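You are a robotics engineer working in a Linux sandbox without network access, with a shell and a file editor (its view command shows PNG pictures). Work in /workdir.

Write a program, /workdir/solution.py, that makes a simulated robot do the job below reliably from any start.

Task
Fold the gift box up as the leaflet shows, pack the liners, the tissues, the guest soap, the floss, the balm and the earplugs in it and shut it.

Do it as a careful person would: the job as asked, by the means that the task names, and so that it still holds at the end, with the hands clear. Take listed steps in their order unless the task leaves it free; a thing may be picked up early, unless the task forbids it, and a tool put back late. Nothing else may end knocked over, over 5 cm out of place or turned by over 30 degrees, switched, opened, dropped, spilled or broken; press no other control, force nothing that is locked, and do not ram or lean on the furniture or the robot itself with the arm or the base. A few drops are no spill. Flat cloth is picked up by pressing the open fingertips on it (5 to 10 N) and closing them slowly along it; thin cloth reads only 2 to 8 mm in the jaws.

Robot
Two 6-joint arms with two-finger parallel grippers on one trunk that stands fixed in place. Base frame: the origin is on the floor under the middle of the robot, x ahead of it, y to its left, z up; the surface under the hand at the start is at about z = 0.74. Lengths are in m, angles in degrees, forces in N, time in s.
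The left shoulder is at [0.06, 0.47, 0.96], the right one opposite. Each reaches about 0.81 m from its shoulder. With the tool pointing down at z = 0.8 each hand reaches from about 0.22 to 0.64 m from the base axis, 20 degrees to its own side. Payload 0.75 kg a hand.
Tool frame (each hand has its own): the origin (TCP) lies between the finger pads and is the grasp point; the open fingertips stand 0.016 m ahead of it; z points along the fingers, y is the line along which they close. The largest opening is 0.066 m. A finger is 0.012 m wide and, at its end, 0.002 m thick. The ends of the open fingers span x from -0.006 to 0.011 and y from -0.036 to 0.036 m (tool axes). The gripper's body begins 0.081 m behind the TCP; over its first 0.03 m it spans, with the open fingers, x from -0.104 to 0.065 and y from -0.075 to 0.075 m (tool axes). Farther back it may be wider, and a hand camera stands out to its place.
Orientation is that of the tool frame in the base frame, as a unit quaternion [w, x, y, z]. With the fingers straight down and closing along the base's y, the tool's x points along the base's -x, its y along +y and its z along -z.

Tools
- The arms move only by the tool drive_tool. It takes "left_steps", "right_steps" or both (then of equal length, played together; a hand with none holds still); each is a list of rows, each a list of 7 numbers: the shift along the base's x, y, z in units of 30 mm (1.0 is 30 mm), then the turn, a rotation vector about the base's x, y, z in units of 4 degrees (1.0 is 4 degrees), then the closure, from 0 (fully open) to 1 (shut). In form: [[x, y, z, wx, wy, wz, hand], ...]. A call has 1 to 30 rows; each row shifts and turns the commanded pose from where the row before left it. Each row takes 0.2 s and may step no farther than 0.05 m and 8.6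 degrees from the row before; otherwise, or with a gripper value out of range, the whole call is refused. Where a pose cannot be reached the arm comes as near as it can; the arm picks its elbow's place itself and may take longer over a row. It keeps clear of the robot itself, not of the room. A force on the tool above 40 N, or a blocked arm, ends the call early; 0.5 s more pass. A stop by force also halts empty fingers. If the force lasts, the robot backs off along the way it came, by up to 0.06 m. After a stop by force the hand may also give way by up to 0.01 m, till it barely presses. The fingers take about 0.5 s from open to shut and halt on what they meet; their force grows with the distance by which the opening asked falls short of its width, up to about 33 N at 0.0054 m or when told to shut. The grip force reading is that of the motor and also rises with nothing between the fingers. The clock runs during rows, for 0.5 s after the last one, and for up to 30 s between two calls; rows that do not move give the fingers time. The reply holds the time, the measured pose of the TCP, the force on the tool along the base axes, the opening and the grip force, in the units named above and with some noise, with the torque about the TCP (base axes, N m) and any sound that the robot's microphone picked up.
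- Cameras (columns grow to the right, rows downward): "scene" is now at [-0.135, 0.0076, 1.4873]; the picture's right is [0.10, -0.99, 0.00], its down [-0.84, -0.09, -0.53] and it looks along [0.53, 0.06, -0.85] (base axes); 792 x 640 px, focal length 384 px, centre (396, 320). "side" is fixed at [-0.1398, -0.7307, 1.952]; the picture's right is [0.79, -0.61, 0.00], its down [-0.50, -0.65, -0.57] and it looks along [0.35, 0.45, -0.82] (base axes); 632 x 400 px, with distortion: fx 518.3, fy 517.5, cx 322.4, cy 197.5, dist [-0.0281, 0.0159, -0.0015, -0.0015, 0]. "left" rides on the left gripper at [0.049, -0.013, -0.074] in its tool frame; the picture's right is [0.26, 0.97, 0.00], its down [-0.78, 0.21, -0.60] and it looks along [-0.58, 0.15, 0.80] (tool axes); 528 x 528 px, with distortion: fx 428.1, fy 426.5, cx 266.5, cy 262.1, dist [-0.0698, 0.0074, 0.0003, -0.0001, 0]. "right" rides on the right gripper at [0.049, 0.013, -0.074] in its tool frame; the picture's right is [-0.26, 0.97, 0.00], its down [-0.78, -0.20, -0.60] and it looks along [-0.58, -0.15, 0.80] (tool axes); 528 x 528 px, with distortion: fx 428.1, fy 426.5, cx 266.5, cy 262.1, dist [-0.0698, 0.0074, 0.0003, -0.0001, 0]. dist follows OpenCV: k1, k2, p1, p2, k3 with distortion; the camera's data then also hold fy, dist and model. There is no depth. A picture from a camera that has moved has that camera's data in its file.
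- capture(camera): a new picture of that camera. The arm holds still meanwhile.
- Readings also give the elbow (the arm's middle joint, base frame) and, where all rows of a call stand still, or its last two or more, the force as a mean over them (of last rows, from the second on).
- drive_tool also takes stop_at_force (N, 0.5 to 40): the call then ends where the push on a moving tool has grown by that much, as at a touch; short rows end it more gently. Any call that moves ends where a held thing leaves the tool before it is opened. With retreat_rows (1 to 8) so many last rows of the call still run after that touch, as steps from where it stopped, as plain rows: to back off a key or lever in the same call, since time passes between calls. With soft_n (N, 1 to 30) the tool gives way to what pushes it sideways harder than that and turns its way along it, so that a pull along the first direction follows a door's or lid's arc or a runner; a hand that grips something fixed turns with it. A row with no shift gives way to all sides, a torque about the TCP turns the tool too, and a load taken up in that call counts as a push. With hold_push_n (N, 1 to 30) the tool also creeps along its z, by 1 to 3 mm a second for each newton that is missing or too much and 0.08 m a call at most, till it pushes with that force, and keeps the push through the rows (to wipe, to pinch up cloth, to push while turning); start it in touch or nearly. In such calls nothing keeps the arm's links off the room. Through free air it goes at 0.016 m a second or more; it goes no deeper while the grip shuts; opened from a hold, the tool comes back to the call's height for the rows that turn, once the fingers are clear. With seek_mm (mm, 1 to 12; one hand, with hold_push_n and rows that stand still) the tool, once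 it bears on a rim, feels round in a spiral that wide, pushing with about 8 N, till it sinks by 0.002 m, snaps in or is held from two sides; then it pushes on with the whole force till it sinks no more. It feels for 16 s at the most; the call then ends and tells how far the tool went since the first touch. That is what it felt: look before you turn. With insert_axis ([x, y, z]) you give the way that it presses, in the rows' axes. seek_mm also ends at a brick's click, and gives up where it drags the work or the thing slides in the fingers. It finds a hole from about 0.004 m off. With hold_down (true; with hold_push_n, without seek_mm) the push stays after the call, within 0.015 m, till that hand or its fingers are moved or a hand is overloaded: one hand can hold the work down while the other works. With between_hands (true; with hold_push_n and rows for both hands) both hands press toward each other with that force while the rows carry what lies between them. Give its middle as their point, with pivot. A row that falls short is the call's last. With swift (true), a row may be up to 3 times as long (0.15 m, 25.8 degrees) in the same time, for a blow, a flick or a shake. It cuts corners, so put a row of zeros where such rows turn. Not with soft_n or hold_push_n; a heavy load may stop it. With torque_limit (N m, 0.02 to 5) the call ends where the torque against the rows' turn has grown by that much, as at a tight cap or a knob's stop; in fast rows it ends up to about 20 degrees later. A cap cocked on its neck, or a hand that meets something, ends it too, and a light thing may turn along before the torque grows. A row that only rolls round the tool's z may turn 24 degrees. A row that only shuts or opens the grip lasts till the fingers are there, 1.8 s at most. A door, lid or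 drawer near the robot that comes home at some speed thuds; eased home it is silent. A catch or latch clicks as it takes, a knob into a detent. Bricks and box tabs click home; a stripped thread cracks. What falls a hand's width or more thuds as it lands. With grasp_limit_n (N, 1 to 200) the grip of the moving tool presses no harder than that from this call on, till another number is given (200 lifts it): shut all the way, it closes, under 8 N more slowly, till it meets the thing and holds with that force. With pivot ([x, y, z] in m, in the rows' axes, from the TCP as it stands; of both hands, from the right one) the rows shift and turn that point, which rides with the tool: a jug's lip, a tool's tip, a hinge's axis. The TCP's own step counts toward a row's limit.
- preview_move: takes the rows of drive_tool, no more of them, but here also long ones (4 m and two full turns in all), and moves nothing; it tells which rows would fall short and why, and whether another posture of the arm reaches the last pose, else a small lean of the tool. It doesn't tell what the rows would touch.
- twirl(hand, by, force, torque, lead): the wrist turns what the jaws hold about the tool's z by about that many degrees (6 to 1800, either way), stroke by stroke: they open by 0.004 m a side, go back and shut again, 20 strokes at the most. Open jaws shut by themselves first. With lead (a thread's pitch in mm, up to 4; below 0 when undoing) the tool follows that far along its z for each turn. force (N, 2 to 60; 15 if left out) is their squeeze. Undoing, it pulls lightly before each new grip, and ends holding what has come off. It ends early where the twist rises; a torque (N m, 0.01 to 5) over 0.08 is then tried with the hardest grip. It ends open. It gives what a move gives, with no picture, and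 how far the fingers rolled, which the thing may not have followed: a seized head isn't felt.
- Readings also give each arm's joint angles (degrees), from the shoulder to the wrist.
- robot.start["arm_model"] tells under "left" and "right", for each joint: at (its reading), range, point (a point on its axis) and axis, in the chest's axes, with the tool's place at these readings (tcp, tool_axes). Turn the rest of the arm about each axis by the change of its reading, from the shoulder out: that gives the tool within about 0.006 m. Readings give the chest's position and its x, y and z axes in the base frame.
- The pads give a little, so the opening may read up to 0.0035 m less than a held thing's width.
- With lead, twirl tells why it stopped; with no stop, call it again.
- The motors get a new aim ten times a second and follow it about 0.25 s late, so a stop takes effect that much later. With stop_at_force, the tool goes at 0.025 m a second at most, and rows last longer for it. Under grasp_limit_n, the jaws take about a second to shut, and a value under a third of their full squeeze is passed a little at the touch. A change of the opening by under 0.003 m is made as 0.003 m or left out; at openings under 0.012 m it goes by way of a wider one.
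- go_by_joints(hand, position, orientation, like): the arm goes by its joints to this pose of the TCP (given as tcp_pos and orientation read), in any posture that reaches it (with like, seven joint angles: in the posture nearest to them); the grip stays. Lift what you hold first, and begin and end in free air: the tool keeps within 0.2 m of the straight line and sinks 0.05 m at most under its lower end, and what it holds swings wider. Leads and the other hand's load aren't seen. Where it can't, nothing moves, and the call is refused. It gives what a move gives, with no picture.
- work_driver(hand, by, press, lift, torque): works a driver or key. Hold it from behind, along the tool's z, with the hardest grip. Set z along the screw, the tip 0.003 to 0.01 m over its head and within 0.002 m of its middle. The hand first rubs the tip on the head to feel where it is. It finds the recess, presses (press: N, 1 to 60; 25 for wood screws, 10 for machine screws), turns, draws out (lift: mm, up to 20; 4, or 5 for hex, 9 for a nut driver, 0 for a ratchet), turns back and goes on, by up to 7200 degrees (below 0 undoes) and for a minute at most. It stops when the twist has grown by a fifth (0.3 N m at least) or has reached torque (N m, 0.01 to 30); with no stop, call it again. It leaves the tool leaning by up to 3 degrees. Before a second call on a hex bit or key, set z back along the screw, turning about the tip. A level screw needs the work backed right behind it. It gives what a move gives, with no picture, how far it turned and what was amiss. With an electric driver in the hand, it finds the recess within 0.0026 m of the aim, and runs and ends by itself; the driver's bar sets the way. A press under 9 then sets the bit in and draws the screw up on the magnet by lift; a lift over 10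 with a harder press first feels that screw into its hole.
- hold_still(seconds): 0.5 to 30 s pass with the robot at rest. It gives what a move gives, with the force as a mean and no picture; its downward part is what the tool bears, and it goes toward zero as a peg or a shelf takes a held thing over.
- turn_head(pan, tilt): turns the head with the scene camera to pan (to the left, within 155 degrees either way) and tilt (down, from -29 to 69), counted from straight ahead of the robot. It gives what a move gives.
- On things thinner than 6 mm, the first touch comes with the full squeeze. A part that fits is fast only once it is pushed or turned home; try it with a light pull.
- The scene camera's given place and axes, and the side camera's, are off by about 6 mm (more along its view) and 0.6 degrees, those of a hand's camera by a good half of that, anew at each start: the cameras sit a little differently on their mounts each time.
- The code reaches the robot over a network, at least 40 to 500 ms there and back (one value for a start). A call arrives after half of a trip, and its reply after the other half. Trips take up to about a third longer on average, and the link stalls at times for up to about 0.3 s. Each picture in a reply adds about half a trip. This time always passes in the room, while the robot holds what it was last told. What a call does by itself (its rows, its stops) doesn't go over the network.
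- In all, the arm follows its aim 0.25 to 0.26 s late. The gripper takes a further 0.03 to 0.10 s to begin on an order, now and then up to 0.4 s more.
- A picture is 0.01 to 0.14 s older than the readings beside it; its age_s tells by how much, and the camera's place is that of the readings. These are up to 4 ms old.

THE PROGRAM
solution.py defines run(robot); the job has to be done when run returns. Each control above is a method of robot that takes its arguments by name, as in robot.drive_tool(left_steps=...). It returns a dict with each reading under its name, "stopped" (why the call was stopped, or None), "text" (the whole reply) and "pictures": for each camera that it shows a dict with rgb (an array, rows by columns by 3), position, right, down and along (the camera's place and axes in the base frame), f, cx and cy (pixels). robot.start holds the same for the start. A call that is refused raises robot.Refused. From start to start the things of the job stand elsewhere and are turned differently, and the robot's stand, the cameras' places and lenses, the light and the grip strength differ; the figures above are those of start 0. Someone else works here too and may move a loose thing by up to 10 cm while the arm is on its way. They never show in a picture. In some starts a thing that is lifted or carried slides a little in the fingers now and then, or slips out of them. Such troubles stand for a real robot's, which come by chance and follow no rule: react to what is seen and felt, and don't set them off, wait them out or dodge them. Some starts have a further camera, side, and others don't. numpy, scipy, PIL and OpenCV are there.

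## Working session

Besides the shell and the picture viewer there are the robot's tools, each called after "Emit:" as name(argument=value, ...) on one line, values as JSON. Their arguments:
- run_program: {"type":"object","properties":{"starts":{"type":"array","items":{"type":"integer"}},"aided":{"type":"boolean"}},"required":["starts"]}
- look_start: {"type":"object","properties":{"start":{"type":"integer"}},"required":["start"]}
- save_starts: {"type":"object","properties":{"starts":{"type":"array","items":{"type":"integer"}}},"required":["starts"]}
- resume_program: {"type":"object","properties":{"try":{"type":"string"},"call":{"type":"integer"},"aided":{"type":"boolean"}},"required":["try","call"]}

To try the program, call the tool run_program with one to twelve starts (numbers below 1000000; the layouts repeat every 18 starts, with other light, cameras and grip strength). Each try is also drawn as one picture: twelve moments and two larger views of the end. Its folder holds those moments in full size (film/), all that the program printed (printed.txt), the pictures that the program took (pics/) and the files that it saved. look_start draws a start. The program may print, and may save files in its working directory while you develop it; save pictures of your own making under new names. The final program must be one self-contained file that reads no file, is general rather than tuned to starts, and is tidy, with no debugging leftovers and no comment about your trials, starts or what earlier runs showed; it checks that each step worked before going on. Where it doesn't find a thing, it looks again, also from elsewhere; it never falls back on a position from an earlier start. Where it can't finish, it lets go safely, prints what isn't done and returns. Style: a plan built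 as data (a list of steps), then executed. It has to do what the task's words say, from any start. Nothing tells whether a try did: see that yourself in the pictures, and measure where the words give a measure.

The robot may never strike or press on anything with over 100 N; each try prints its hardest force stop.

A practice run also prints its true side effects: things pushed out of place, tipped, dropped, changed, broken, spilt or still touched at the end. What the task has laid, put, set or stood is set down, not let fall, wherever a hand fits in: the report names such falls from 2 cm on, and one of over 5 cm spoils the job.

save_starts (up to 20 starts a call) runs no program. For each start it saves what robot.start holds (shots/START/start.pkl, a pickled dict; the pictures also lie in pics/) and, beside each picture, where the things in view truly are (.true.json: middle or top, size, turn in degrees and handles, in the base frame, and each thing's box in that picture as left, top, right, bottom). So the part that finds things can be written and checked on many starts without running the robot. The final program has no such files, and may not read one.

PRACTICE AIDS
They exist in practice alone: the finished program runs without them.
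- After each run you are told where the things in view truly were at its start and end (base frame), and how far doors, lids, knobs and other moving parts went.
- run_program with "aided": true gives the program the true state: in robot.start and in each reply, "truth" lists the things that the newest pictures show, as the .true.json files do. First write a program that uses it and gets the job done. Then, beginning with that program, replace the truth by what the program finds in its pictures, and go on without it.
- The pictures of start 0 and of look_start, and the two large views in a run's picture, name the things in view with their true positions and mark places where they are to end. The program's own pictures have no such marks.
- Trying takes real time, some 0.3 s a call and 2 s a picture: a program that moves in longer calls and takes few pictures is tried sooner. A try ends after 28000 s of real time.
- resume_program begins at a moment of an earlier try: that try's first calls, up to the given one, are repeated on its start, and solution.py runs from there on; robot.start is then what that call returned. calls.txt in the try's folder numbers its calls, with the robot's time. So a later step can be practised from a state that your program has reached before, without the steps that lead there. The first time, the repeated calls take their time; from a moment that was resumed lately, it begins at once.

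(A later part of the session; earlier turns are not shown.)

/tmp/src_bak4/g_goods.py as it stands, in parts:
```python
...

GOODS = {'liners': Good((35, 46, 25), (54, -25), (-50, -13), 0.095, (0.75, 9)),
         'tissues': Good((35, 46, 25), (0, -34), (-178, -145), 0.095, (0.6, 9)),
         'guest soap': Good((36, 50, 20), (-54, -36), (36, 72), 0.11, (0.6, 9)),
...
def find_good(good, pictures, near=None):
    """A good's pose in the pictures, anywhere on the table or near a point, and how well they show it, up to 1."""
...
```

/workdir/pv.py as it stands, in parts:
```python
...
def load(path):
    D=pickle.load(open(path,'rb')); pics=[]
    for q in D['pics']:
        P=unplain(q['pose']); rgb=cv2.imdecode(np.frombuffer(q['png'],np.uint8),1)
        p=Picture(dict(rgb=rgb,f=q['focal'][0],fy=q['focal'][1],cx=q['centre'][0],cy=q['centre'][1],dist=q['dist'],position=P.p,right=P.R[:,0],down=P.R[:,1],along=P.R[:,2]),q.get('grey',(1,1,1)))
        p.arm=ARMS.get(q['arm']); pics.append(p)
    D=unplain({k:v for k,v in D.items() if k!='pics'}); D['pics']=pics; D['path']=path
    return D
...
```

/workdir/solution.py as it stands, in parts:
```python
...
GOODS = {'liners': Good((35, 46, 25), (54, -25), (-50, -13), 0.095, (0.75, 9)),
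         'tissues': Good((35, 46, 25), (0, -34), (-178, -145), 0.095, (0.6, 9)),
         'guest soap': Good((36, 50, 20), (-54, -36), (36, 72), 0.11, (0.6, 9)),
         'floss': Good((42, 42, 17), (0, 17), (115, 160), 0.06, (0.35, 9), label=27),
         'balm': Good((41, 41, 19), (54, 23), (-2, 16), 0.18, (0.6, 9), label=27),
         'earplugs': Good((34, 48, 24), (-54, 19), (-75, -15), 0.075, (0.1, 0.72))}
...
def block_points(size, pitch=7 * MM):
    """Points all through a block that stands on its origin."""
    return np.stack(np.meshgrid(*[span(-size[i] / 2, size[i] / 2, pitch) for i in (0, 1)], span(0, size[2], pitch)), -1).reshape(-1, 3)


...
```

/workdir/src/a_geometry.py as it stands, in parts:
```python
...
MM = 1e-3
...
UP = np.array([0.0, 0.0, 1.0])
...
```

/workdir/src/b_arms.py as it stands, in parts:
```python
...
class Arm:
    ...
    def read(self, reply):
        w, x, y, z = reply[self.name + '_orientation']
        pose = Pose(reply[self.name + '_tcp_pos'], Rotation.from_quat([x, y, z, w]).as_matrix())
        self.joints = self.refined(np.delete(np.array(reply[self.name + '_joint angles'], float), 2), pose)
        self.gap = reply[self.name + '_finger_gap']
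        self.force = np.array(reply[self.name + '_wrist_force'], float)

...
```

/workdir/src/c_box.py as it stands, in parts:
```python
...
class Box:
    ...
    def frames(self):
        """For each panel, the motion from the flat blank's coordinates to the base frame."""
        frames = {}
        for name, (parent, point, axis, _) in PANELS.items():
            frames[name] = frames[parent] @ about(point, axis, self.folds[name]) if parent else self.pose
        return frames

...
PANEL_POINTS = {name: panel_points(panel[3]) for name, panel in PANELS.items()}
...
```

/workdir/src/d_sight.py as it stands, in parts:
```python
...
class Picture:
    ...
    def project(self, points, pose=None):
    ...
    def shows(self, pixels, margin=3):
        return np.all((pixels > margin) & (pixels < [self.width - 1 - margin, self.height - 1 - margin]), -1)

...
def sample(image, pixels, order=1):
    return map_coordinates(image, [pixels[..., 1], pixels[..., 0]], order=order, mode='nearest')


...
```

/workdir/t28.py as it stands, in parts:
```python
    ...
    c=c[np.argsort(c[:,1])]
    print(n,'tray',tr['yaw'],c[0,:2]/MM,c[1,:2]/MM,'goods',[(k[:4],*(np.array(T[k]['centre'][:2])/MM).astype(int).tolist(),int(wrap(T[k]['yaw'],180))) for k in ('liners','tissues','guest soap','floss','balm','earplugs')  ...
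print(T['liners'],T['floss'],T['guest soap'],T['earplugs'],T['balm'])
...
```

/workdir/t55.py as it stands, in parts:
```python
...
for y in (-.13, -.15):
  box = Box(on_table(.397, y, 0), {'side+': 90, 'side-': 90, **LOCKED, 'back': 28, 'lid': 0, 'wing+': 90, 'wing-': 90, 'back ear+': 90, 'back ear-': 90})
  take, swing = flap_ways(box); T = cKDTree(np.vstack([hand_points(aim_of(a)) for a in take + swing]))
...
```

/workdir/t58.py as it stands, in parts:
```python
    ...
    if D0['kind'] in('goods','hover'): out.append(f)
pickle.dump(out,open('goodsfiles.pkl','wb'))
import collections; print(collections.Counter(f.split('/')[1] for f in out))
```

View /workdir/v/a.png

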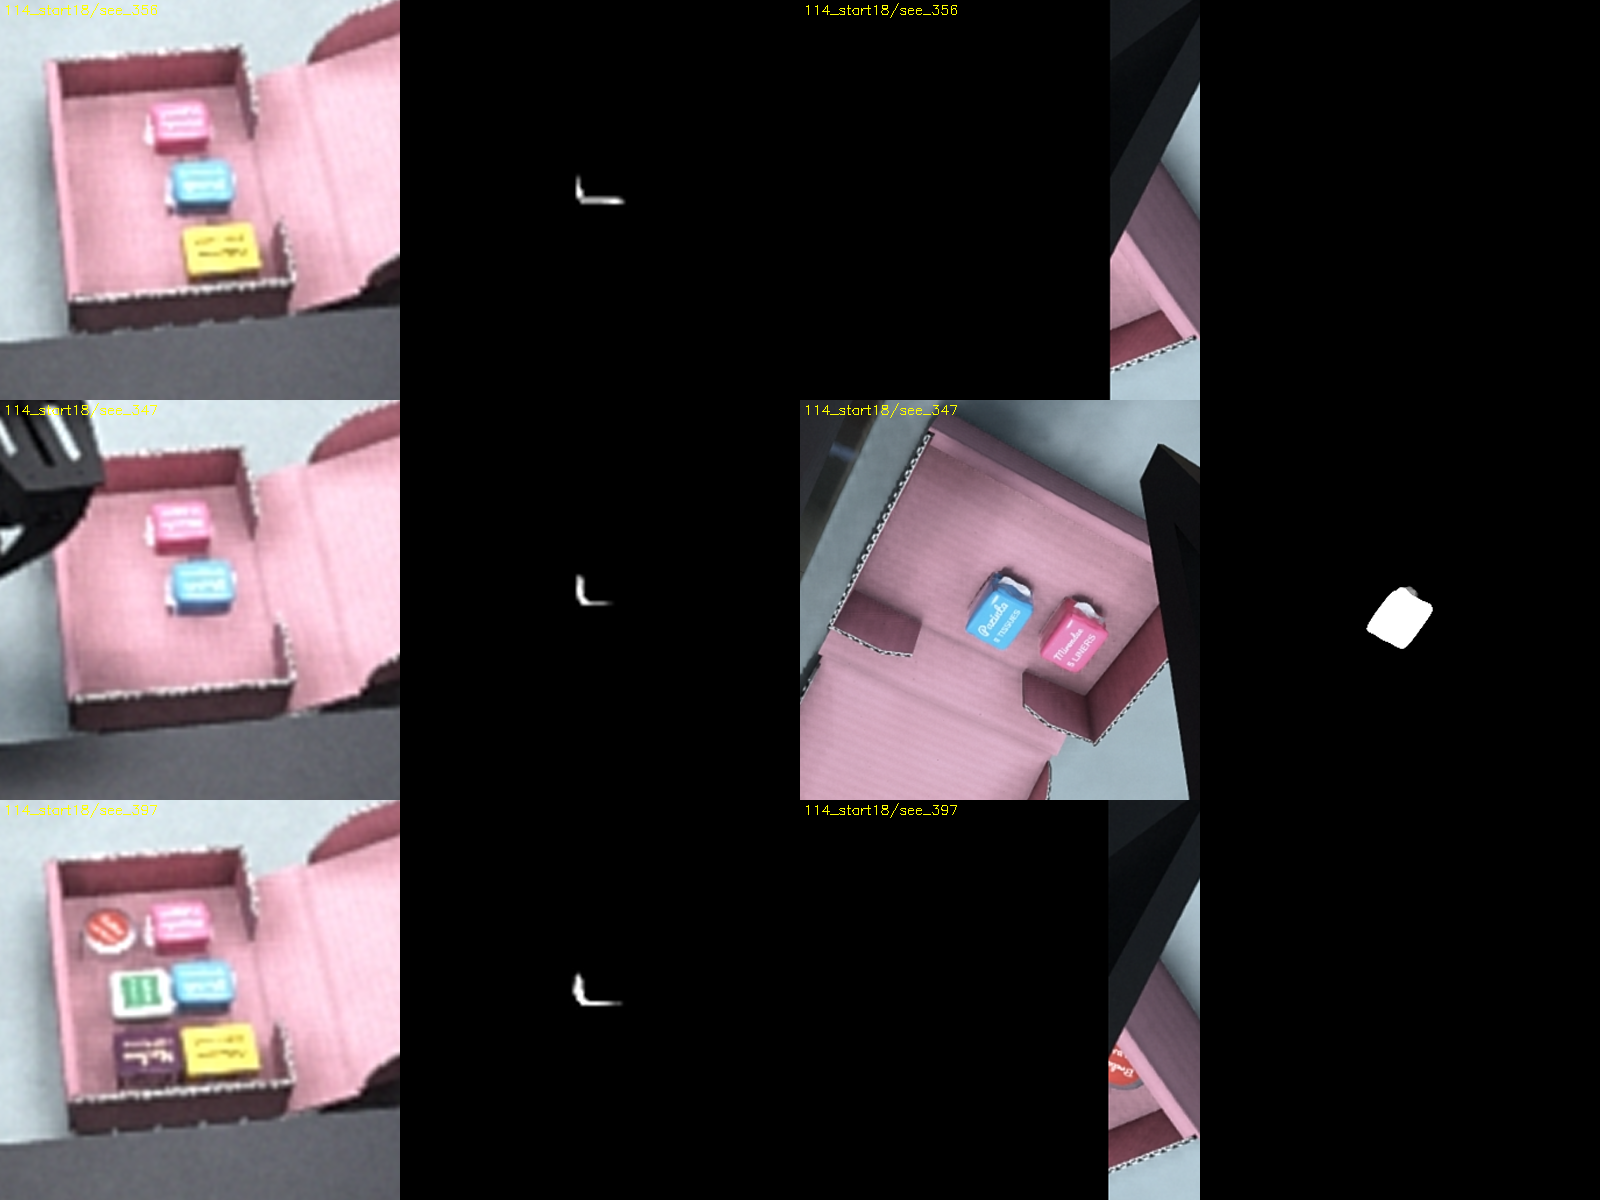

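```bash
cd /workdir && cat > t59.py <<'E'
exec(open('pv.py').read())
files=pickle.load(open('goodsfiles.pkl','rb'))
import collections
byrun=collections.defaultdict(list)
for f in files: byrun[f.split('/')[1]].append(f)
S=200
rows=[]
for run,fs in byrun.items():
    row=[]
    for cam in ('s','l'):
        pts=collections.defaultdict(list)
        for f in fs:
            D=load(f)
            for p in D['pics']:
                if (p.arm is None)!=(cam=='s'): continue
                h,s,b=p.colours
                def grab(P):
                    px=p.project(P); px=px[p.shows(px)]; px=px[sample(p.bright,px)>0.3*np.percentile(p.bright,75)]
                    return np.c_[sample(h,px,0),sample(s,px,0),sample(b,px,0)]
                for n in ('liners','earplugs','balm'):
                    if n in D['goods']:
                        g=GOODS[n]; P=block_points(g.size*[.55,.55,0] if g.label else g.size*[.8,.8,0],3*MM)+UP*g.size[2]
                        pts[n].append(grab(D['goods'][n](P)))
                box=D['true']; fr=box.frames()
                for n in ('side+','inner','back ear+','lid','wing+','front'):
                    pts['box'].append(grab(fr[n](PANEL_POINTS[n])))
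        for xi,yi,xr,yr in ((0,1,(-70,30),(0,.35)),(2,1,(0,2),(0,.35))):
            im=np.zeros((S,2*S,3),np.uint8)
            for n,col in (('box',(90,90,90)),('earplugs',(255,80,0)),('balm',(0,200,0)),('liners',(200,0,255))):
                if not pts[n]: continue
                A=np.vstack(pts[n]); A=A[np.random.permutation(len(A))[:2500 if n=='box' else 700]]
                x=((A[:,xi]-xr[0])/np.ptp(xr)*2*S).astype(int); y=(S-(A[:,yi]-yr[0])/np.ptp(yr)*S).astype(int); k=(x>=0)&(x<2*S)&(y>=0)&(y<S); im[y[k],x[k]]=col
            for v in (.1,.2): im[int(S-v/.35*S),::6]=255
            for v in ((-40,-20,0) if xi==0 else (.5,1,1.5)): im[::6,int((v-xr[0])/np.ptp(xr)*2*S)]=255
            cv2.putText(im,run+cam,(3,14),0,.45,(0,255,255),1); row.append(im)
    rows.append(np.hstack(row))
cv2.imwrite('v/a.png',np.vstack(rows))
E
time python3 t59.py
```

```text
real	0m16.377s
user	0m15.981s
sys	0m0.224s
```

View /workdir/v/a.png

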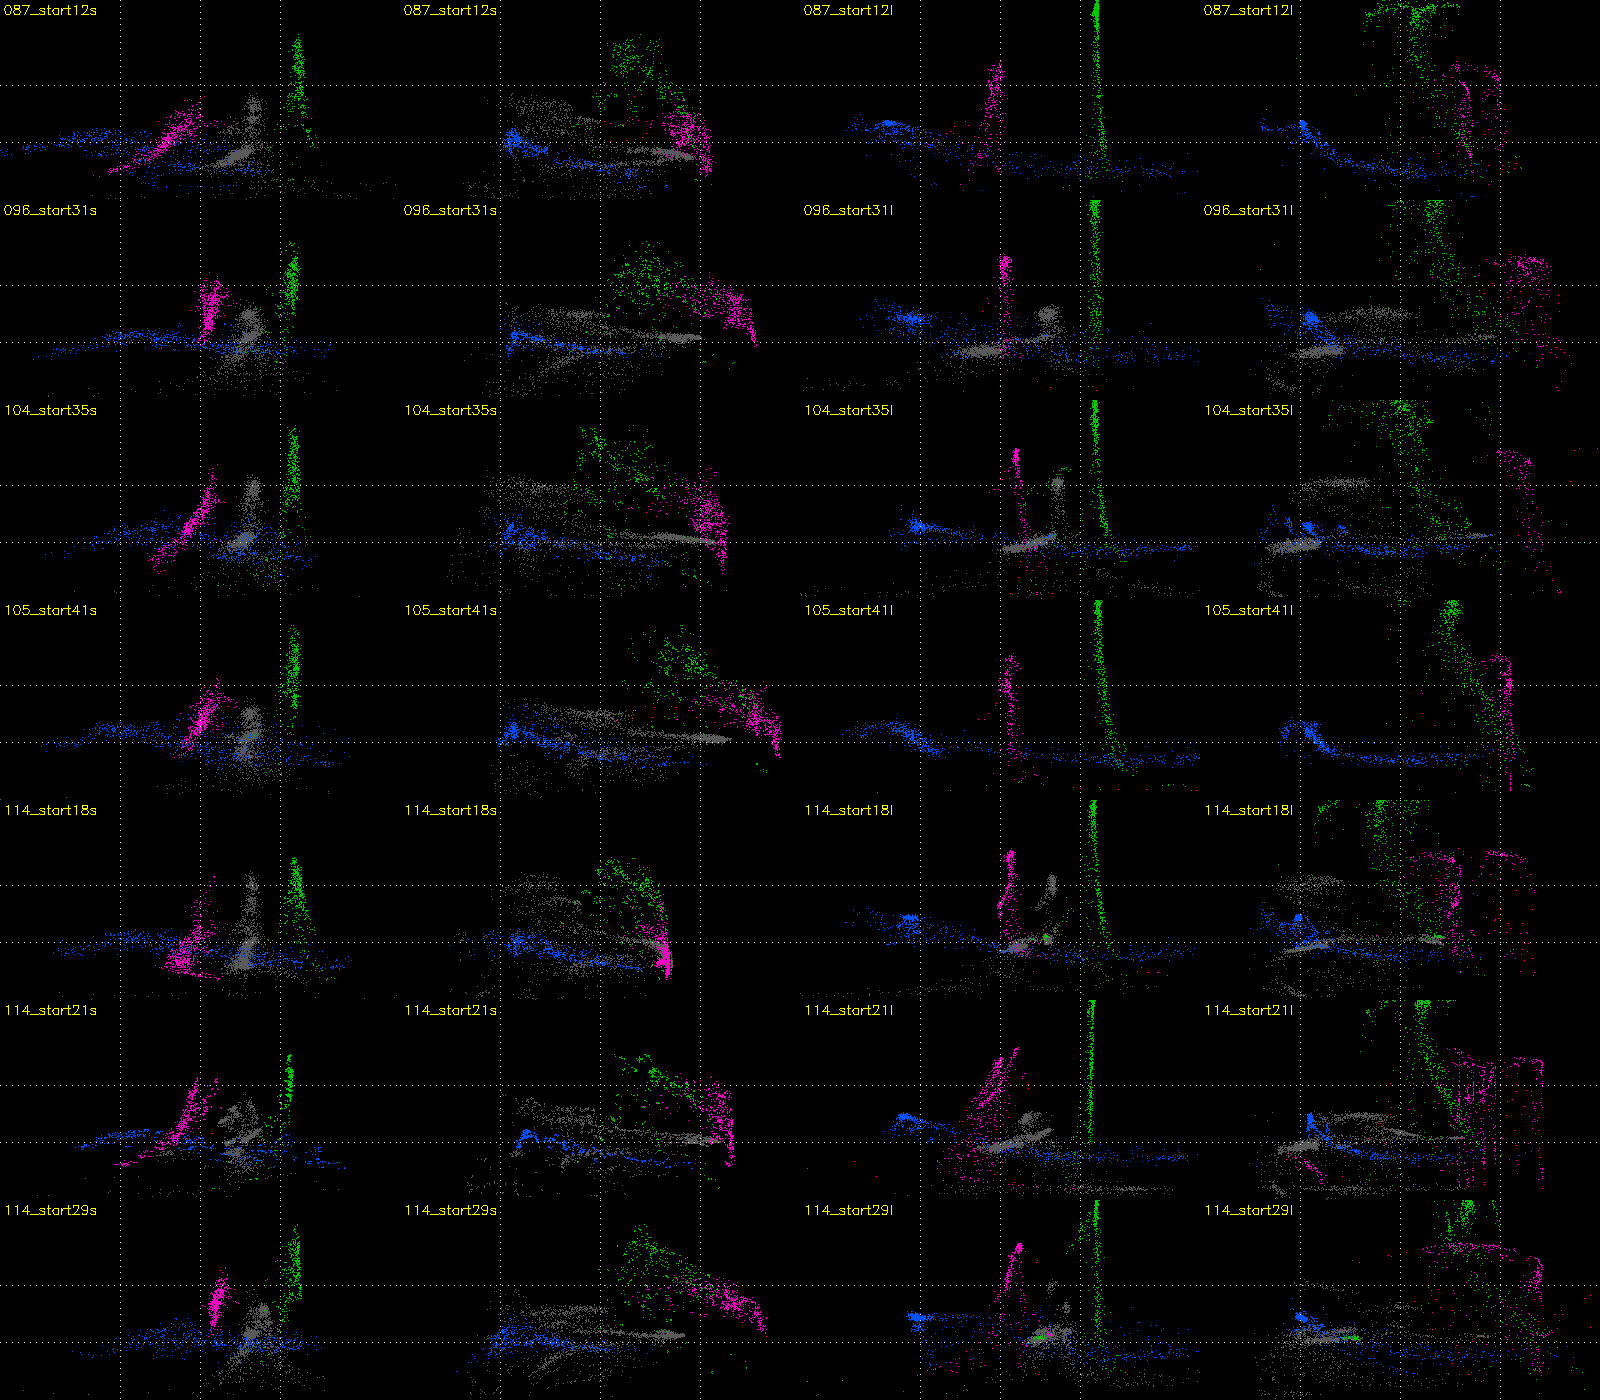

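```bash
cd /workdir && python3 - <<'E'
s=open('src/g_goods.py').read()
s=s.replace("(54, -25), (-50, -13), 0.095, (0.75, 9))","(54, -25), (-50, -13), 0.095, (1.05, 9))")
s=s.replace("(0, -34), (-178, -145), 0.095, (0.6, 9))","(0, -34), (-195, -145), 0.075, (0.75, 9))")
open('src/g_goods.py','w').write(s)
E
cat > t60.py <<'E'
exec(open('pv.py').read())
files=pickle.load(open('goodsfiles.pkl','rb'))
import collections
st=collections.defaultdict(list)
extra=[sorted(glob.glob(d+'/see_*.pkl'))[-1] for d in sorted(glob.glob('runs/*')) if int(d[5:8])>=80 and len(glob.glob(d+'/see_*.pkl'))>3]
for f in files[int(sys.argv[1])::2]+extra[int(sys.argv[1])::2]:
    D=load(f)
    for n in sys.argv[2].split(',') if len(sys.argv)>2 else GOODS:
        if n not in D['goods']: continue
        g=GOODS[n]; T=D['goods'][n]
        if D['kind']=='hover':
            if D['name']!=n: continue
            p,m=find_good(g,D['pics'],T.p)
        else: p,m=find_good(g,D['pics'][:2 if D['kind']=='goods' else 1])
        d=np.linalg.norm((p.p-T.p)[:2])/MM
        st[n,D['kind']].append((m,d))
        if d>8 or m<.5: print(f,D['kind'],n,'m%.2f d%.0f'%(m,d))
for k,v in st.items(): v=np.array(v); print(k,len(v),'m',np.percentile(v[:,0],[0,10,50])*100,'d',np.percentile(v[:,1],[50,90,100]))
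E
(python3 t60.py 0 liners,tissues > o1.txt 2>&1 & python3 t60.py 1 liners,tissues > o2.txt 2>&1; wait); cat o1.txt o2.txt
```

```text
runs/114_start18/see_356.pkl goods tissues m0.43 d2
runs/114_start18/see_365.pkl goods tissues m0.39 d2
runs/114_start18/see_374.pkl goods tissues m0.44 d5
runs/114_start18/see_388.pkl goods tissues m0.44 d6
runs/114_start18/see_397.pkl goods tissues m0.37 d2
runs/114_start21/see_329.pkl hover liners m0.78 d24
runs/114_start21/see_362.pkl hover liners m0.51 d14
runs/080_start5/see_132.pkl box liners m0.29 d25
runs/080_start5/see_132.pkl box tissues m0.19 d29
runs/082_start9/see_292.pkl box liners m0.43 d2
runs/104_start35/see_460.pkl box liners m0.21 d13
runs/104_start35/see_460.pkl box tissues m0.00 d370
runs/114_start18/see_426.pkl box liners m0.00 d111
runs/114_start18/see_426.pkl box tissues m0.00 d381
('liners', 'goods') 34 m [54.3 67.  76.7] d [1.7 2.4 3.3]
('tissues', 'goods') 34 m [37.1 43.7 73.3] d [2.1 3.4 5.6]
('liners', 'hover') 6 m [51.  53.  68.5] d [ 7.  19.2 24. ]
('tissues', 'hover') 1 m [83.4 83.4 83.4] d [1.4 1.4 1.4]
('liners', 'box') 14 m [ 0.1 23.3 68. ] d [  1.9  21.7 110.9]
('tissues', 'box') 14 m [ 0.   5.7 77.4] d [  2.6 268.1 381.5]
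runs/096_start31/see_429.pkl box liners m0.13 d128
runs/096_start31/see_429.pkl box tissues m0.00 d390
runs/105_start41/see_432.pkl box liners m0.48 d6
runs/114_start21/see_370.pkl box tissues m0.00 d587
runs/114_start29/see_425.pkl box liners m0.00 d32
runs/114_start29/see_425.pkl box tissues m0.00 d380
('liners', 'hover') 5 m [72.9 74.5 79.2] d [1.  2.2 3. ]
('tissues', 'hover') 5 m [77.7 77.8 78.6] d [2.  2.8 3.2]
('liners', 'goods') 15 m [75.  75.4 78. ] d [1.7 2.1 2.4]
('tissues', 'goods') 15 m [71.8 72.4 84. ] d [0.9 2.7 2.9]
('liners', 'box') 14 m [ 0.3 23.2 68.2] d [  3.2  24.3 128.2]
('tissues', 'box') 14 m [ 0.  0. 79.] d [  2.7 386.9 587.2]
```

```bash
cd /workdir && ls && wc -l src/*.py && cat src/h_job.py
```

```text
allv.pkl
cal_003_start13.pkl
cal_003_start16.pkl
cal_003_start6.pkl
dev.py
exp.py
goodsfiles.pkl
kin.py
l1
lg
lib0.py
mc.py
mk.sh
o1.txt
o2.txt
off.py
pics
probe.py
probe2.py
pv.py
runs
sheet.py
shots
show.py
solution.py
src
src_old
start0
t1.py
t10.py
t11.py
t12.py
t13.py
t14.py
t15.py
t16.py
t2.py
t20.py
t21.py
t22.py
t23.py
t24.py
t25.py
t26.py
t27.py
t28.py
t3.py
t30.py
t31.py
t4.py
t40.py
t41.py
t42.py
t43.py
t44.py
t45.py
t46.py
t47.py
t48.py
t49.py
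t5.py
t50.py
t51.py
t52.py
t53.py
t54.py
t55.py
t56.py
t57.py
t58.py
t59.py
t6.py
t60.py
t7.py
t8.py
t9.py
v
   111 src/a_geometry.py
   255 src/b_arms.py
   137 src/c_box.py
   220 src/d_sight.py
   211 src/dd_fit.py
   105 src/e_hands.py
   275 src/f_ways.py
   121 src/g_goods.py
   497 src/h_job.py
    63 src/i_plan.py
   166 src/x_dev.py
  2161 total

# ------------------------------------------------------------------ the job

CLEAR = TABLE + 0.11        # a TCP this high passes over the walls
BRISK = {'step': 0.042, 'swing': 8.0}
TRIES = 3
LOCKED = {'front': 89.5, 'rim': 81, 'inner': 98, 'front ear+': 89.6, 'front ear-': 89.6}


class Job:
    """What is known of the things on the table, and the work on them."""

    def __init__(self, robot):
        self.body = Body(robot)
        self.robot, self.left, self.right = robot, self.body.left, self.body.right
        self.box = self.tray = None
        self.scene_error = Pose()       # the scene camera's true pose in its given frame
        self.greys = {}                 # each camera's colour cast
        self.goods = {}                 # where they were just seen
        self.packed = set()
        self.taken_at = None            # the grip on the good that is being carried
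        self.attempt = 0                # how often the step in hand has been tried before

    @property
    def locked(self):
        return self.body.clicks >= 2 and self.box.folds['front'] > 83

    # ---- looking

    def picture(self, arm=None):
        """A picture of a hand's camera, or else of the scene camera, with the camera's true pose."""
        name = arm.name if arm else 'scene'
        picture = Picture(self.robot.capture(camera=name)['pictures'][name], self.greys.get(name, (1, 1, 1)))
        if arm:
            picture.arm, picture.joints = arm, arm.refined(arm.joints, picture.given @ arm.drawn_mount.inverse())
        picture.pose = picture.believed = arm.true_pose(picture.joints) @ arm.mount() if arm else picture.given @ self.scene_error
        return picture

    def look_round(self, search, least, thing):
        """Turns the head till a search finds its thing. Gives the thing's pose and the picture."""
        for pan, tilt in ((-5, 55), (-25, 55), (15, 50)):
            self.body.take(self.robot.turn_head(pan=pan, tilt=tilt))
            picture = self.picture()
            pose, match = search(picture)
            if match > least:
                return pose, picture
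        raise Trouble(f'the {thing} is not to be seen')

    def survey(self):
        """Finds the flat box, and learns from views of it how the arms and the cameras truly stand."""
        arms, views, fingers = [self.right, self.left], [], {}
        parks = {arm: Pose((0.33, 0.42 * arm.side, 1.02), DOWN) for arm in arms}
        for arm in arms:
            self.body.send_to(arm, parks[arm])
        blank = first = self.look_round(search_blank, 0.6, 'flat box')[0]
        for arm in arms:
            own = []
            for aim in itertools.islice(survey_aims(arm, blank, own), 14):
                self.move({arm: arm.way_to(aim, TABLE) + [aim] * 2})
                picture = self.picture(arm)
                matches, miss = match_flat(picture, blank, (60, 45, 30, 20, 12, 6, 3, 2)[4 * (len(own) > 1):])
                if miss < 0.4:
                    own.append(picture)
                    views.append((picture, matches))
                    blank = calibrate(arms, views, blank, fingers)
            self.move({arm: arm.way_to(Aim(parks[arm], OPENING), CLEAR)})
            if len(own) < 5:
                raise Trouble(f'the {arm.name} camera does not make out the box')
            fingers[arm] = (own[0], match_fingers(arm, own))
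            self.greys[arm.name] = np.median([picture.table_colour(blank) for picture in own], 0)
        blank = calibrate(arms, views, blank, fingers)
        last, scene = self.look_round(search_blank, 0.6, 'flat box')
        if max(np.divide(first.gap(last), (0.009, 4))) > 1 or match_flat(scene, blank, (9, 6, 3, 2))[1] > 0.5:
            raise Trouble('the box was moved')
        self.scene_error, self.greys['scene'] = scene.given.inverse() @ scene.pose, scene.table_colour(blank)
        self.tray = self.look_round(search_tray, 0.45, 'tray')[0]
        self.box = Box(blank)

    def see(self, expected=None):
        """Lifts the hands off and looks at the box from its front and its back, if need be again from farther off.
        expected has, for each crease that was worked on, its least, likeliest and greatest angle."""
        self.lift(self.left, self.right)
        self.goods, open_lid = {}, 15 < self.box.folds['back'] < 75
        for swing, distance in ((0, 0.36), (15, 0.45)):
            ways = {}
            for arm, heading in ((self.left, -68 - swing), (self.right, 112 - swing)):
                target = self.box.pose([0, -0.12, 0.05] if open_lid and arm is self.right else [0, 0.01, 0.02])
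                ways[arm] = arm.way_to(viewing_aim(arm, target, heading, distance), self.height(arm))
            ways[self.left][:0] = [self.left.aim] * (len(ways[self.right]) - 1)     # it waits till the right hand has left
            self.move({arm: way + way[-1:] for arm, way in ways.items()}, **BRISK)
            pictures = [self.picture(), self.picture(self.left), self.picture(self.right)]
            fit = self.make_out(pictures, expected or {})
            if fit.share > 0.7:
                self.box = fit.box
                return self.follow_tray(pictures[0])
        raise Trouble('the box is not to be made out')

    def make_out(self, pictures, expected):
        return make_out(self.box.changed(LOCKED) if self.locked else self.box, pictures, expected, LOCKED if self.locked else ())

    def follow_tray(self, picture):
        tray, match = search_tray(picture)
        if match > 0.55 and (tray.gap(self.tray)[0] > 0.012 or abs(wrap(yaw_of(tray) - yaw_of(self.tray), 180)) > 7):
            self.tray = tray

    def find_goods(self, wanted):
        """Finds the goods, wherever they have got to, looking from further places till the wanted one shows."""
        arm = self.left
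        for target, heading in ((self.tray.p, -25), (self.box.pose.p, -60), ((self.tray.p + self.box.pose.p) / 2, -40)):
            aim = viewing_aim(arm, target, heading, 0.36, 15)
            self.move({arm: arm.way_to(aim, CLEAR) + [aim]}, **BRISK)
            pictures = [self.picture(), self.picture(arm)]
            found = {name: find_good(good, pictures) for name, good in GOODS.items()}
            fit = fit_box(self.box, pictures[:1], {})
            if fit.share < 0.65:
                self.see()
            elif fit.box.pose.gap(self.box.pose)[0] > 2 * MM or fit.box.pose.gap(self.box.pose)[1] > 1:
                self.box = Box(fit.box.pose, self.box.folds)
            self.follow_tray(pictures[0])
            self.goods = {name: pose for name, (pose, match) in found.items() if match > 0.42}
            self.packed = self.packed - set(self.goods) | {name for name, pose in self.goods.items() if lies_inside(self.box, pose)}
            if wanted in self.goods:
                return
        raise Trouble(f'the {wanted} is not to be seen')

    def moved_since(self, name):
        """From close by: the slight motion that takes a good from where it was seen to where it lies."""
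        seen = self.goods[name]
        pose, match = find_good(GOODS[name], [self.picture(self.left)], seen.p)
        twist = 0 if name == 'balm' else wrap(yaw_of(pose) - yaw_of(seen), 90 if name == 'floss' else 180)
        if match > 0.55 and seen.gap(pose)[0] < 0.012 and abs(twist) < 15:
            return about(seen.p, UP, twist).shifted(pose.p - seen.p)
        return None

    # ---- moving

    def move(self, ways, **options):
        self.body.move(ways, **options)

    @staticmethod
    def check_followed(arm, limit, trouble):
        if np.linalg.norm(arm.pose.p - arm.aim.pose.p) > limit:
            raise Trouble(trouble)

    def other(self, arm):
        return self.left if arm is self.right else self.right

    def height(self, arm):
        """How high a TCP has to be to pass over the box. Only the right hand goes beyond its back wall."""
        points = self.box.raised_points()
        if arm is self.left:
            points = points[points[:, 1] > self.box.pose.p[1] - 0.11]
        return max(CLEAR, points[:, 2].max(initial=0) + 0.045)

    def lift(self, *arms):
        """Takes hands straight up, clear of the box, and makes sure where they are told to be."""
        ways = {}
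        for arm in arms:
            aim = arm.aim.pushing((0, 0, 0))
            if aim.pose.p[2] < self.height(arm) - 0.005:
                ways[arm] = [(aim.shifted(UP * 0.01), 0.005), aim.shifted(UP * max(0.011, self.height(arm) - aim.pose.p[2]))]
        if ways:
            self.move(ways)
        for arm in arms:
            if not arm.sure:
                with contextlib.suppress(self.robot.Refused):
                    self.body.send_to(arm, arm.forward(arm.joints).shifted(UP * 0.015))

    def aside(self, arm):
        self.move({arm: arm.way_to(Aim(Pose((0.33, self.box.pose.p[1] + 0.44 * arm.side, TABLE + 0.2), DOWN), 0.04), self.height(arm))}, **BRISK)

    def press(self, arm, aim, force, height=CLEAR):
        self.move({arm: arm.way_to(aim, height) + [(aim.shifted(UP * 0.01), 0.02), (aim, 0.004), aim.shifted(-UP * MM).pushing(-UP * force)]}, **BRISK)

    def hold(self, arm, spots, way, boxes=(), force=18):
        """Presses the box down at one of the spots, out of the way that the other hand will go."""
        card = np.vstack([box.raised_points() for box in (self.box, *boxes)])
        self.press(arm, holding_aim(arm, [(self.box.pose([x * MM, y * MM, CARD]), gap * MM) for x, y, gap in spots], way, card), force)

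    def pinch(self, arm, grip, force=0.0):
        """Closes the fingers on a wall and bears down on it."""
        shut = grip.opened(0)
        self.move({arm: arm.way_to(grip, self.height(arm)) + [(grip, 0.015)] + [shut] * 4 + [shut.pushing(-UP * force)]}, grasp_limit_n=200, **BRISK)

    def unpinch(self, arm, gap=0.032):
        aim = arm.aim.pushing((0, 0, 0))
        self.move({arm: [aim] + [aim.opened(gap)] * 3 + [aim.opened(gap).shifted(UP * 0.05)]})

    def against(self, worker, way, **options):
        """Moves one hand while the other, which holds the box, pushes against it."""
        holder = self.other(worker)
        rest = holder.aim.pushing(holder.aim.push * UP)
        counter = [rest.pushing(rest.push - 0.7 * aim_of(leg).push * [1, 1, 0]) for leg in way]
        self.move({worker: way, holder: counter}, **options)

    def approach(self, arm, way, height=None):
        self.move({arm: arm.way_to(aim_of(way[0]), height or self.height(arm))}, **BRISK)

    def work(self, arm, way, height=CLEAR, **options):
        self.approach(arm, way, height)
        self.against(arm, way, **options)

    def bring(self, x, y, yaw=0, upright=0):
        """Slides the box over the table to where the next fold is within reach, unless it is there.
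        Taking it by a side also straightens that side, which is done for each that leans at less than upright."""
        goal = on_table(x, y, yaw)
        for attempt in range(TRIES + 2):
            distance, angle = self.box.pose.gap(goal)
            standing = {s: self.box.folds['side' + SIGN[s]] - 2 * s for s in SIGN
                        if self.box.folds['side' + SIGN[s]] > 60 and self.box.pose([s * HALF_WIDTH, 0, 0])[0] > DECK_FRONT + 0.065}
            leaning = attempt < 2 and min(standing.values(), default=90) < upright
            if distance < 0.011 + 0.002 * attempt and angle < 4 + attempt and not leaning:
                return
            if attempt > TRIES:
                raise Trouble('the box does not slide')
            if standing:
                self.carry(goal, min(standing, key=standing.get))
            else:
                self.drag(goal)
            self.see()

    def drag(self, goal):
        """Turns and slides the flat box with a fingertip on each end."""
        ways = {}
        for arm, along in ((self.left, 0.15), (self.right, -0.17)):
            spot = rot_z(np.clip(-yaw_of(self.box.pose) / 2, -25, 25)) @ [0, along, CARD]
            start, end = self.box.pose(spot), goal(spot)
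            R = reaching_axes(arm, max(start, end, key=lambda point: np.linalg.norm(point - arm.shoulder)), 6)
            self.press(arm, fingertip_at(start, R), 8)
            heading = unit(end - start)
            force = 12 - 4 * heading @ unit((start - arm.shoulder) * [1, 1, 0])     # an arm that draws in bears down less
            ways[arm] = [fingertip_at(self.box.pose.toward(goal, share)(spot) - UP * MM, R, push=min(60 * share, 7) * heading - force * UP)
                         for share in (0.05, 0.1, 0.4, 0.7, 1.0, 1.0)]
        self.move(ways, step=0.01)
        self.box = Box(goal, self.box.folds)

    def carry(self, goal, s):
        """Slides the box by one of its sides or, where its lid is in the way, by the front wall."""
        arm = self.left if self.box.slope > 50 else self.right
        self.aside(self.other(arm))
        self.pinch(arm, front_grip(self.box) if arm is self.left else side_grip(self.box, arm, s, 0, -10))
        self.move({arm: [Aim(goal @ self.box.pose.inverse() @ arm.aim.pose, 0, unit(goal.p - self.box.pose.p))] * 2}, step=0.012)
        self.unpinch(arm, arm.gap + 0.016)
        self.box = Box(goal, self.box.folds)

    def beside_tray(self, room, nearest):
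        """The y of a box that has so much room toward the tray."""
        return min(nearest, self.tray(block_points(TRAY_SIZE, 1))[:, 1].min() - room)

    # ---- folding

    def pry_side(self):
        self.bring(0.329, -0.23)
        arm, across = self.right, self.box.pose.R[:, 0]
        touch, flick = pry_ways(self.box, 12 + 2 * self.attempt)
        self.hold(self.left, [(-10, 62, 60), (-40, 102, 60)], touch + flick)
        self.work(arm, touch)
        for way in (flick[:2], flick):
            miss = across * (across @ (arm.pose.p - flick[0].pose.p))
            self.against(arm, [aim.shifted(miss) for aim in way])
        self.see({'side+': (0, 12, 40)})

    def fold_side(self, s):
        self.bring(0.372 - 0.043 * s, -0.23)
        way = side_way(self.box, s)
        self.hold(self.left, [(-s * 40, 102, 60), (-s * 55, 158, 60)], way)
        self.work(self.right, way)
        splayed = (-45, -20 - 8 * s, 5)     # the floor bends the ears outward
        self.see({'side' + SIGN[s]: (0, 90, 102), 'front ear' + SIGN[s]: splayed, 'back ear' + SIGN[s]: splayed})

    def fold_ear(self, end, s):
        self.bring(0.373 - 0.008 * s, -0.222)
        name = end + ' ear' + SIGN[s]
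        fold = ear_way(self.box, self.right, end, s) if self.box.folds[name] < 58 else []
        squeeze = squeeze_way(self.box, end, s)
        self.hold(self.left, [(0, 55, 60), (-s * 30, 102, 60)] if end == 'back' else [(-s * 55, 158, 60), (-s * 72, 165, 35)], fold + squeeze)
        if fold:
            self.work(self.right, fold)
        self.work(self.right, squeeze, TABLE + 0.08, grasp_limit_n=15)
        self.see({name: (-40, 88, 125), 'side' + SIGN[s]: (55, 83, 97)})

    def tip_against(self, name, spots, grip, peak):
        """Bends a flat panel up by holding it down and tipping the rest of the box."""
        crease = Crease(self.box, name)
        up, down = tilt_ways(self.box, name, grip, peak)
        boxes = [Box(about(crease.origin, crease.axis, -angle) @ self.box.pose, {**self.box.folds, name: angle}) for angle in span(0, peak, 22)]
        self.hold(self.left, spots, up, boxes)
        self.work(self.right, up, grasp_limit_n=200)
        self.lift(self.left)
        self.aside(self.left)
        self.move({self.right: down})
        self.see({name: (0, 0.45 * peak, 45), 'side+': (70, 86, 95)})

    def raise_side(self):
        self.bring(0.415, -0.23)
        self.tip_against('side-', [(-130, 45, 30), (-130, 100, 20)], side_grip(self.box, self.right, 1, -0.02, -10), 44)

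    def raise_front(self):
        self.bring(0.365, -0.225)
        self.tip_against('front', [(0, 106, 24)], side_grip(self.box, self.right, 1, -0.01, -45), 64)

    def curl_top(self):
        way = curl_way(self.box)
        self.aside(self.left)
        self.approach(self.right, way)
        self.move({self.right: way})
        self.see({'front': (5, 20, 45), 'rim': (0, 56, 85)})

    def hold_for_lock(self, force):
        self.bring(0.33, max(self.beside_tray(0.145, -0.137), -0.156), -10, upright=83)
        pose = self.box.pose
        self.press(self.right, fingertip_at(pose([0, -0.045, CARD]), hand_axes(pose.R[:, 0], -pose.R[:, 1] * 28), gap=0.04), force)

    def double_front(self):
        self.hold_for_lock(14)
        left, right, self.body.clicks = self.left, self.right, 0
        lean, up, down = lock_ways(self.box)
        self.work(left, lean, self.height(left))
        self.check_followed(left, 0.009, 'the wall top catches on a finger')
        rest = right.aim.pushing(right.aim.push * UP)
        self.move({left: up + down, right: [rest] * len(up) + [rest.pushing(-UP * force) for force in (11, 7, 3)]}, grasp_limit_n=8)
        if left.gap < 0.0385:       # wider, it has the inner wall edge on
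            self.squeeze_walls()
        self.leave_walls()

    def press_tabs(self):
        self.hold_for_lock(3)
        wide = astride_aim(self.box, 0.044).shifted(self.box.pose.R[:, 1] * 0.009)
        self.move({self.left: self.left.way_to(wide, self.height(self.left)) + [(wide, 0.01)] + [astride_aim(self.box, 0.026)] * 3})
        self.squeeze_walls()
        self.leave_walls()

    def squeeze_walls(self):
        """Works the inner wall's tabs over the floor to their slots. The pads cling to the card, so it goes by stages:
        rolling one way, the hand lifts the tabs along; rolling back, it pushes them home."""
        arm = self.left
        for stage in range(9):
            gap = arm.gap
            rolls = np.linspace(0 if gap > 0.0095 else 4, 8 if gap > 0.02 else 4, 5)
            if stage:
                self.move({arm: [arm.aim.opened(gap + 0.003)] * 2 + [astride_aim(self.box, gap + 0.003, rolls[0])] * 2})
            if self.body.clicks >= 2:
                return
            self.move({arm: [astride_aim(self.box, max(gap - 0.003 * k, 0.009), roll).opened(0) for k, roll in enumerate(rolls)]}, grasp_limit_n=200)
            if arm.gap < 0.0095:
                self.move({arm: [astride_aim(self.box, 0.009, roll).opened(0) for roll in (0, 0, 0, -4, -4, -4, -4)]})

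    def leave_walls(self):
        arm = self.left
        loose = arm.aim.opened(arm.gap + 0.008)
        self.move({arm: [loose] * 4 + [loose.opened(arm.gap + 0.02), loose.opened(arm.gap + 0.02).shifted(UP * 0.07)]}, grasp_limit_n=200)
        self.see({'front': (10, 90, 95), 'rim': (40, 82, 110), 'inner': (0, 97, 115), 'side+': (70, 90, 95), 'side-': (70, 90, 95)})

    def bring_for_lid(self):
        self.bring(0.397, self.beside_tray(0.113, -0.13))

    def raise_back(self):
        self.bring_for_lid()
        left, right = self.left, self.right
        tip, take, held, swing = raise_ways(self.box, side_grip(self.box, left, -1, -0.02, 30))
        self.move({left: left.way_to(aim_of(tip[0]), CLEAR) + tip, right: right.way_to(take[0], CLEAR)}, grasp_limit_n=200)
        self.take_card(take)
        self.move({left: held, right: swing})
        self.move({left: [left.aim.pushing(-UP * 8 - self.box.pose.R[:, 0] * 4)] * 2})
        self.unpinch(left)
        self.see({'back': (0, 30, 55), 'lid': (-5, 10, 30)})

    def take_card(self, way):
        self.move({self.right: way}, grasp_limit_n=200)
        if self.right.gap < 0.8 * MM:
            raise Trouble('the card is not between the fingers')

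    def fold_wing(self, s):
        self.bring_for_lid()
        name, slope = 'wing' + SIGN[s], np.clip(self.box.slope, 29, 36)
        standing = self.box.folds[name] > 58
        take, roll = ([], []) if standing else wing_ways(self.box, s, slope)
        enter, squeeze = wing_squeeze_ways(self.box if standing else self.box.sloped(slope).changed({name: 68}), s)
        self.hold(self.left, [(0, -20, 60), (0, 10, 60)], take + roll + enter + squeeze, force=25)
        if not standing:
            self.approach(self.right, take)
            self.take_card(take)
            self.move({self.right: roll})
        self.move({self.right: self.right.way_to(enter[0], self.height(self.right) if standing else TABLE) + enter}, **BRISK)
        self.against(self.right, squeeze)
        self.see({name: (0, 93, 112), 'back': (5, 26, 45), 'lid': (-5, 8, 25)})

    def fold_flap(self):
        self.bring_for_lid()
        take, swing = flap_ways(self.box)
        self.pinch(self.left, side_grip(self.box, self.left, -1, 0.005, 35), 8)
        self.approach(self.right, take)
        self.take_card(take)
        self.move({self.right: swing})
        self.unpinch(self.left)
        self.see({'flap': (-20, 70, 95), 'back': (0, 18, 40), 'lid': (-5, 6, 25)})

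    # ---- packing

    def bring_for_packing(self):
        self.bring(0.325, self.beside_tray(0.1, -0.11))

    def pack(self, name):
        arm = self.left
        self.bring_for_packing()
        if name not in self.goods:
            self.aside(self.right)
            self.find_goods(name)
        if name in self.packed:
            return
        take, put = self.go_over(name)
        shut = take.opened(0)
        self.move({arm: [take.backed(0.05), take.backed(0.035), (take, 0.012), take] + [shut] * 6}, grasp_limit_n=18)
        self.taken_at = take
        self.check_grip(name)
        self.move({arm: [(shut.shifted(UP * 0.02), 0.01)] + arm.way_to(put.opened(0), TABLE + 0.095)})
        self.check_grip(name)
        self.set_down(put)
        self.find_goods(name)

    def go_over(self, name):
        """Brings the left hand over a good, following it if it is moved. Gives the aims that take it and set it down."""
        arm = self.left
        for _ in range(TRIES):
            others = [pose(block_points(GOODS[other].size)) for other, pose in self.goods.items() if other != name]
            limit = max(0.52, self.tray(block_points(TRAY_SIZE, 1))[:, 0].max() + 0.02)
            take, put = carrying_aims(arm, name, self.goods[name], free_place(self.box, name, others), np.vstack([self.box.raised_points(), *others]), limit)
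            hover = take.backed(0.06).opened(OPENING)
            self.move({arm: arm.way_to(hover, hover.pose.p[2] + 0.02) + [hover] * 2})
            motion = self.moved_since(name)
            if motion:
                return Aim(motion @ take.pose, take.gap), put
            self.find_goods(name)
        raise Trouble(f'the {name} does not show from close by')

    def check_grip(self, name):
        if self.left.gap < 0.012:
            raise Trouble(f'the {name} is not in the fingers')

    def set_down(self, aim):
        arm = self.left
        shut, loose = aim.opened(0), aim.opened(min(arm.gap + 0.008, OPENING))
        self.move({arm: [(shut.shifted(UP * 0.01), 0.015), (shut.pushing(-UP * 2), 0.005), shut.pushing(-UP * 2)]})
        self.taken_at = None
        self.move({arm: [loose] * 4 + [(loose.backed(0.03), 0.01), loose.backed(0.07)]}, grasp_limit_n=200)

    def shut(self):
        if self.goods:
            self.see()
        self.bring_for_packing()
        left, right, grip = self.left, self.right, front_grip(self.box)
        self.pinch(left, grip, 6)
        lift, pinch, lower, free, press = shut_ways(self.box)
        self.approach(right, lift)
        self.move({right: lift})
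        self.move({right: pinch})
        forward = self.box.pose.R[:, 1]
        self.move({left: [grip.opened(0)] + [grip] * 3 + [grip.shifted(UP * 0.04 + forward * 0.005), grip.shifted(UP * 0.08 + forward * 0.28)]})
        for way in lower:
            self.move({right: way})
            self.check_followed(right, 0.014, 'the lid catches on the walls')
        self.move({right: free})
        self.move({right: press})
        self.see({'back': (10, 89, 95), 'lid': (0, 90, 98), 'flap': (30, 88, 100), 'wing+': (0, 90, 100), 'wing-': (0, 90, 100)})

    def press_lid(self):
        pose = self.box.pose
        self.press(self.left, fingertip_at(pose([0, 0.045, 0.054]), hand_axes(pose.R[:, 0], -pose.R[:, 0] * 20), gap=0.05), 6 + 3 * self.attempt)
        self.see({'back': (10, 89, 95), 'lid': (0, 90, 98)})

    def let_go(self):
        """Sets a carried good down where it was taken, opens the hands and draws them back."""
        for arm in self.body.arms.values():
            self.body.start_afresh(arm)
        if self.taken_at and self.left.gap > 0.012:
            take, self.taken_at = self.taken_at, None
            self.move({self.left: self.left.way_to(take.opened(0), TABLE + 0.095)})
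            self.set_down(take)
        self.taken_at = None
        for arm in self.body.arms.values():
            if self.box and arm.aim.pose.p[2] < self.height(arm):
                loose = arm.aim.opened(min(arm.gap + 0.02, OPENING))
                self.move({arm: [loose] * 3 + [(loose.backed(0.05), 0.01)]}, grasp_limit_n=200)
        if self.box:
            self.lift(self.left, self.right)
            self.move({arm: [arm.aim.shifted([0, 0.06 * arm.side, 0.02])] for arm in self.body.arms.values()})

    def recover(self):
        """After a mishap: lets go and looks at everything afresh. Tells whether the work can go on."""
        for _ in range(TRIES):
            with contextlib.suppress(Trouble, self.robot.Refused):
                self.let_go()
                if self.box:
                    self.see({name: (min(angle, 0) - 20, angle, 125) for name, angle in self.box.folds.items()
                              if name != 'floor' and not (self.locked and name in LOCKED)})
                return True
        return False
```

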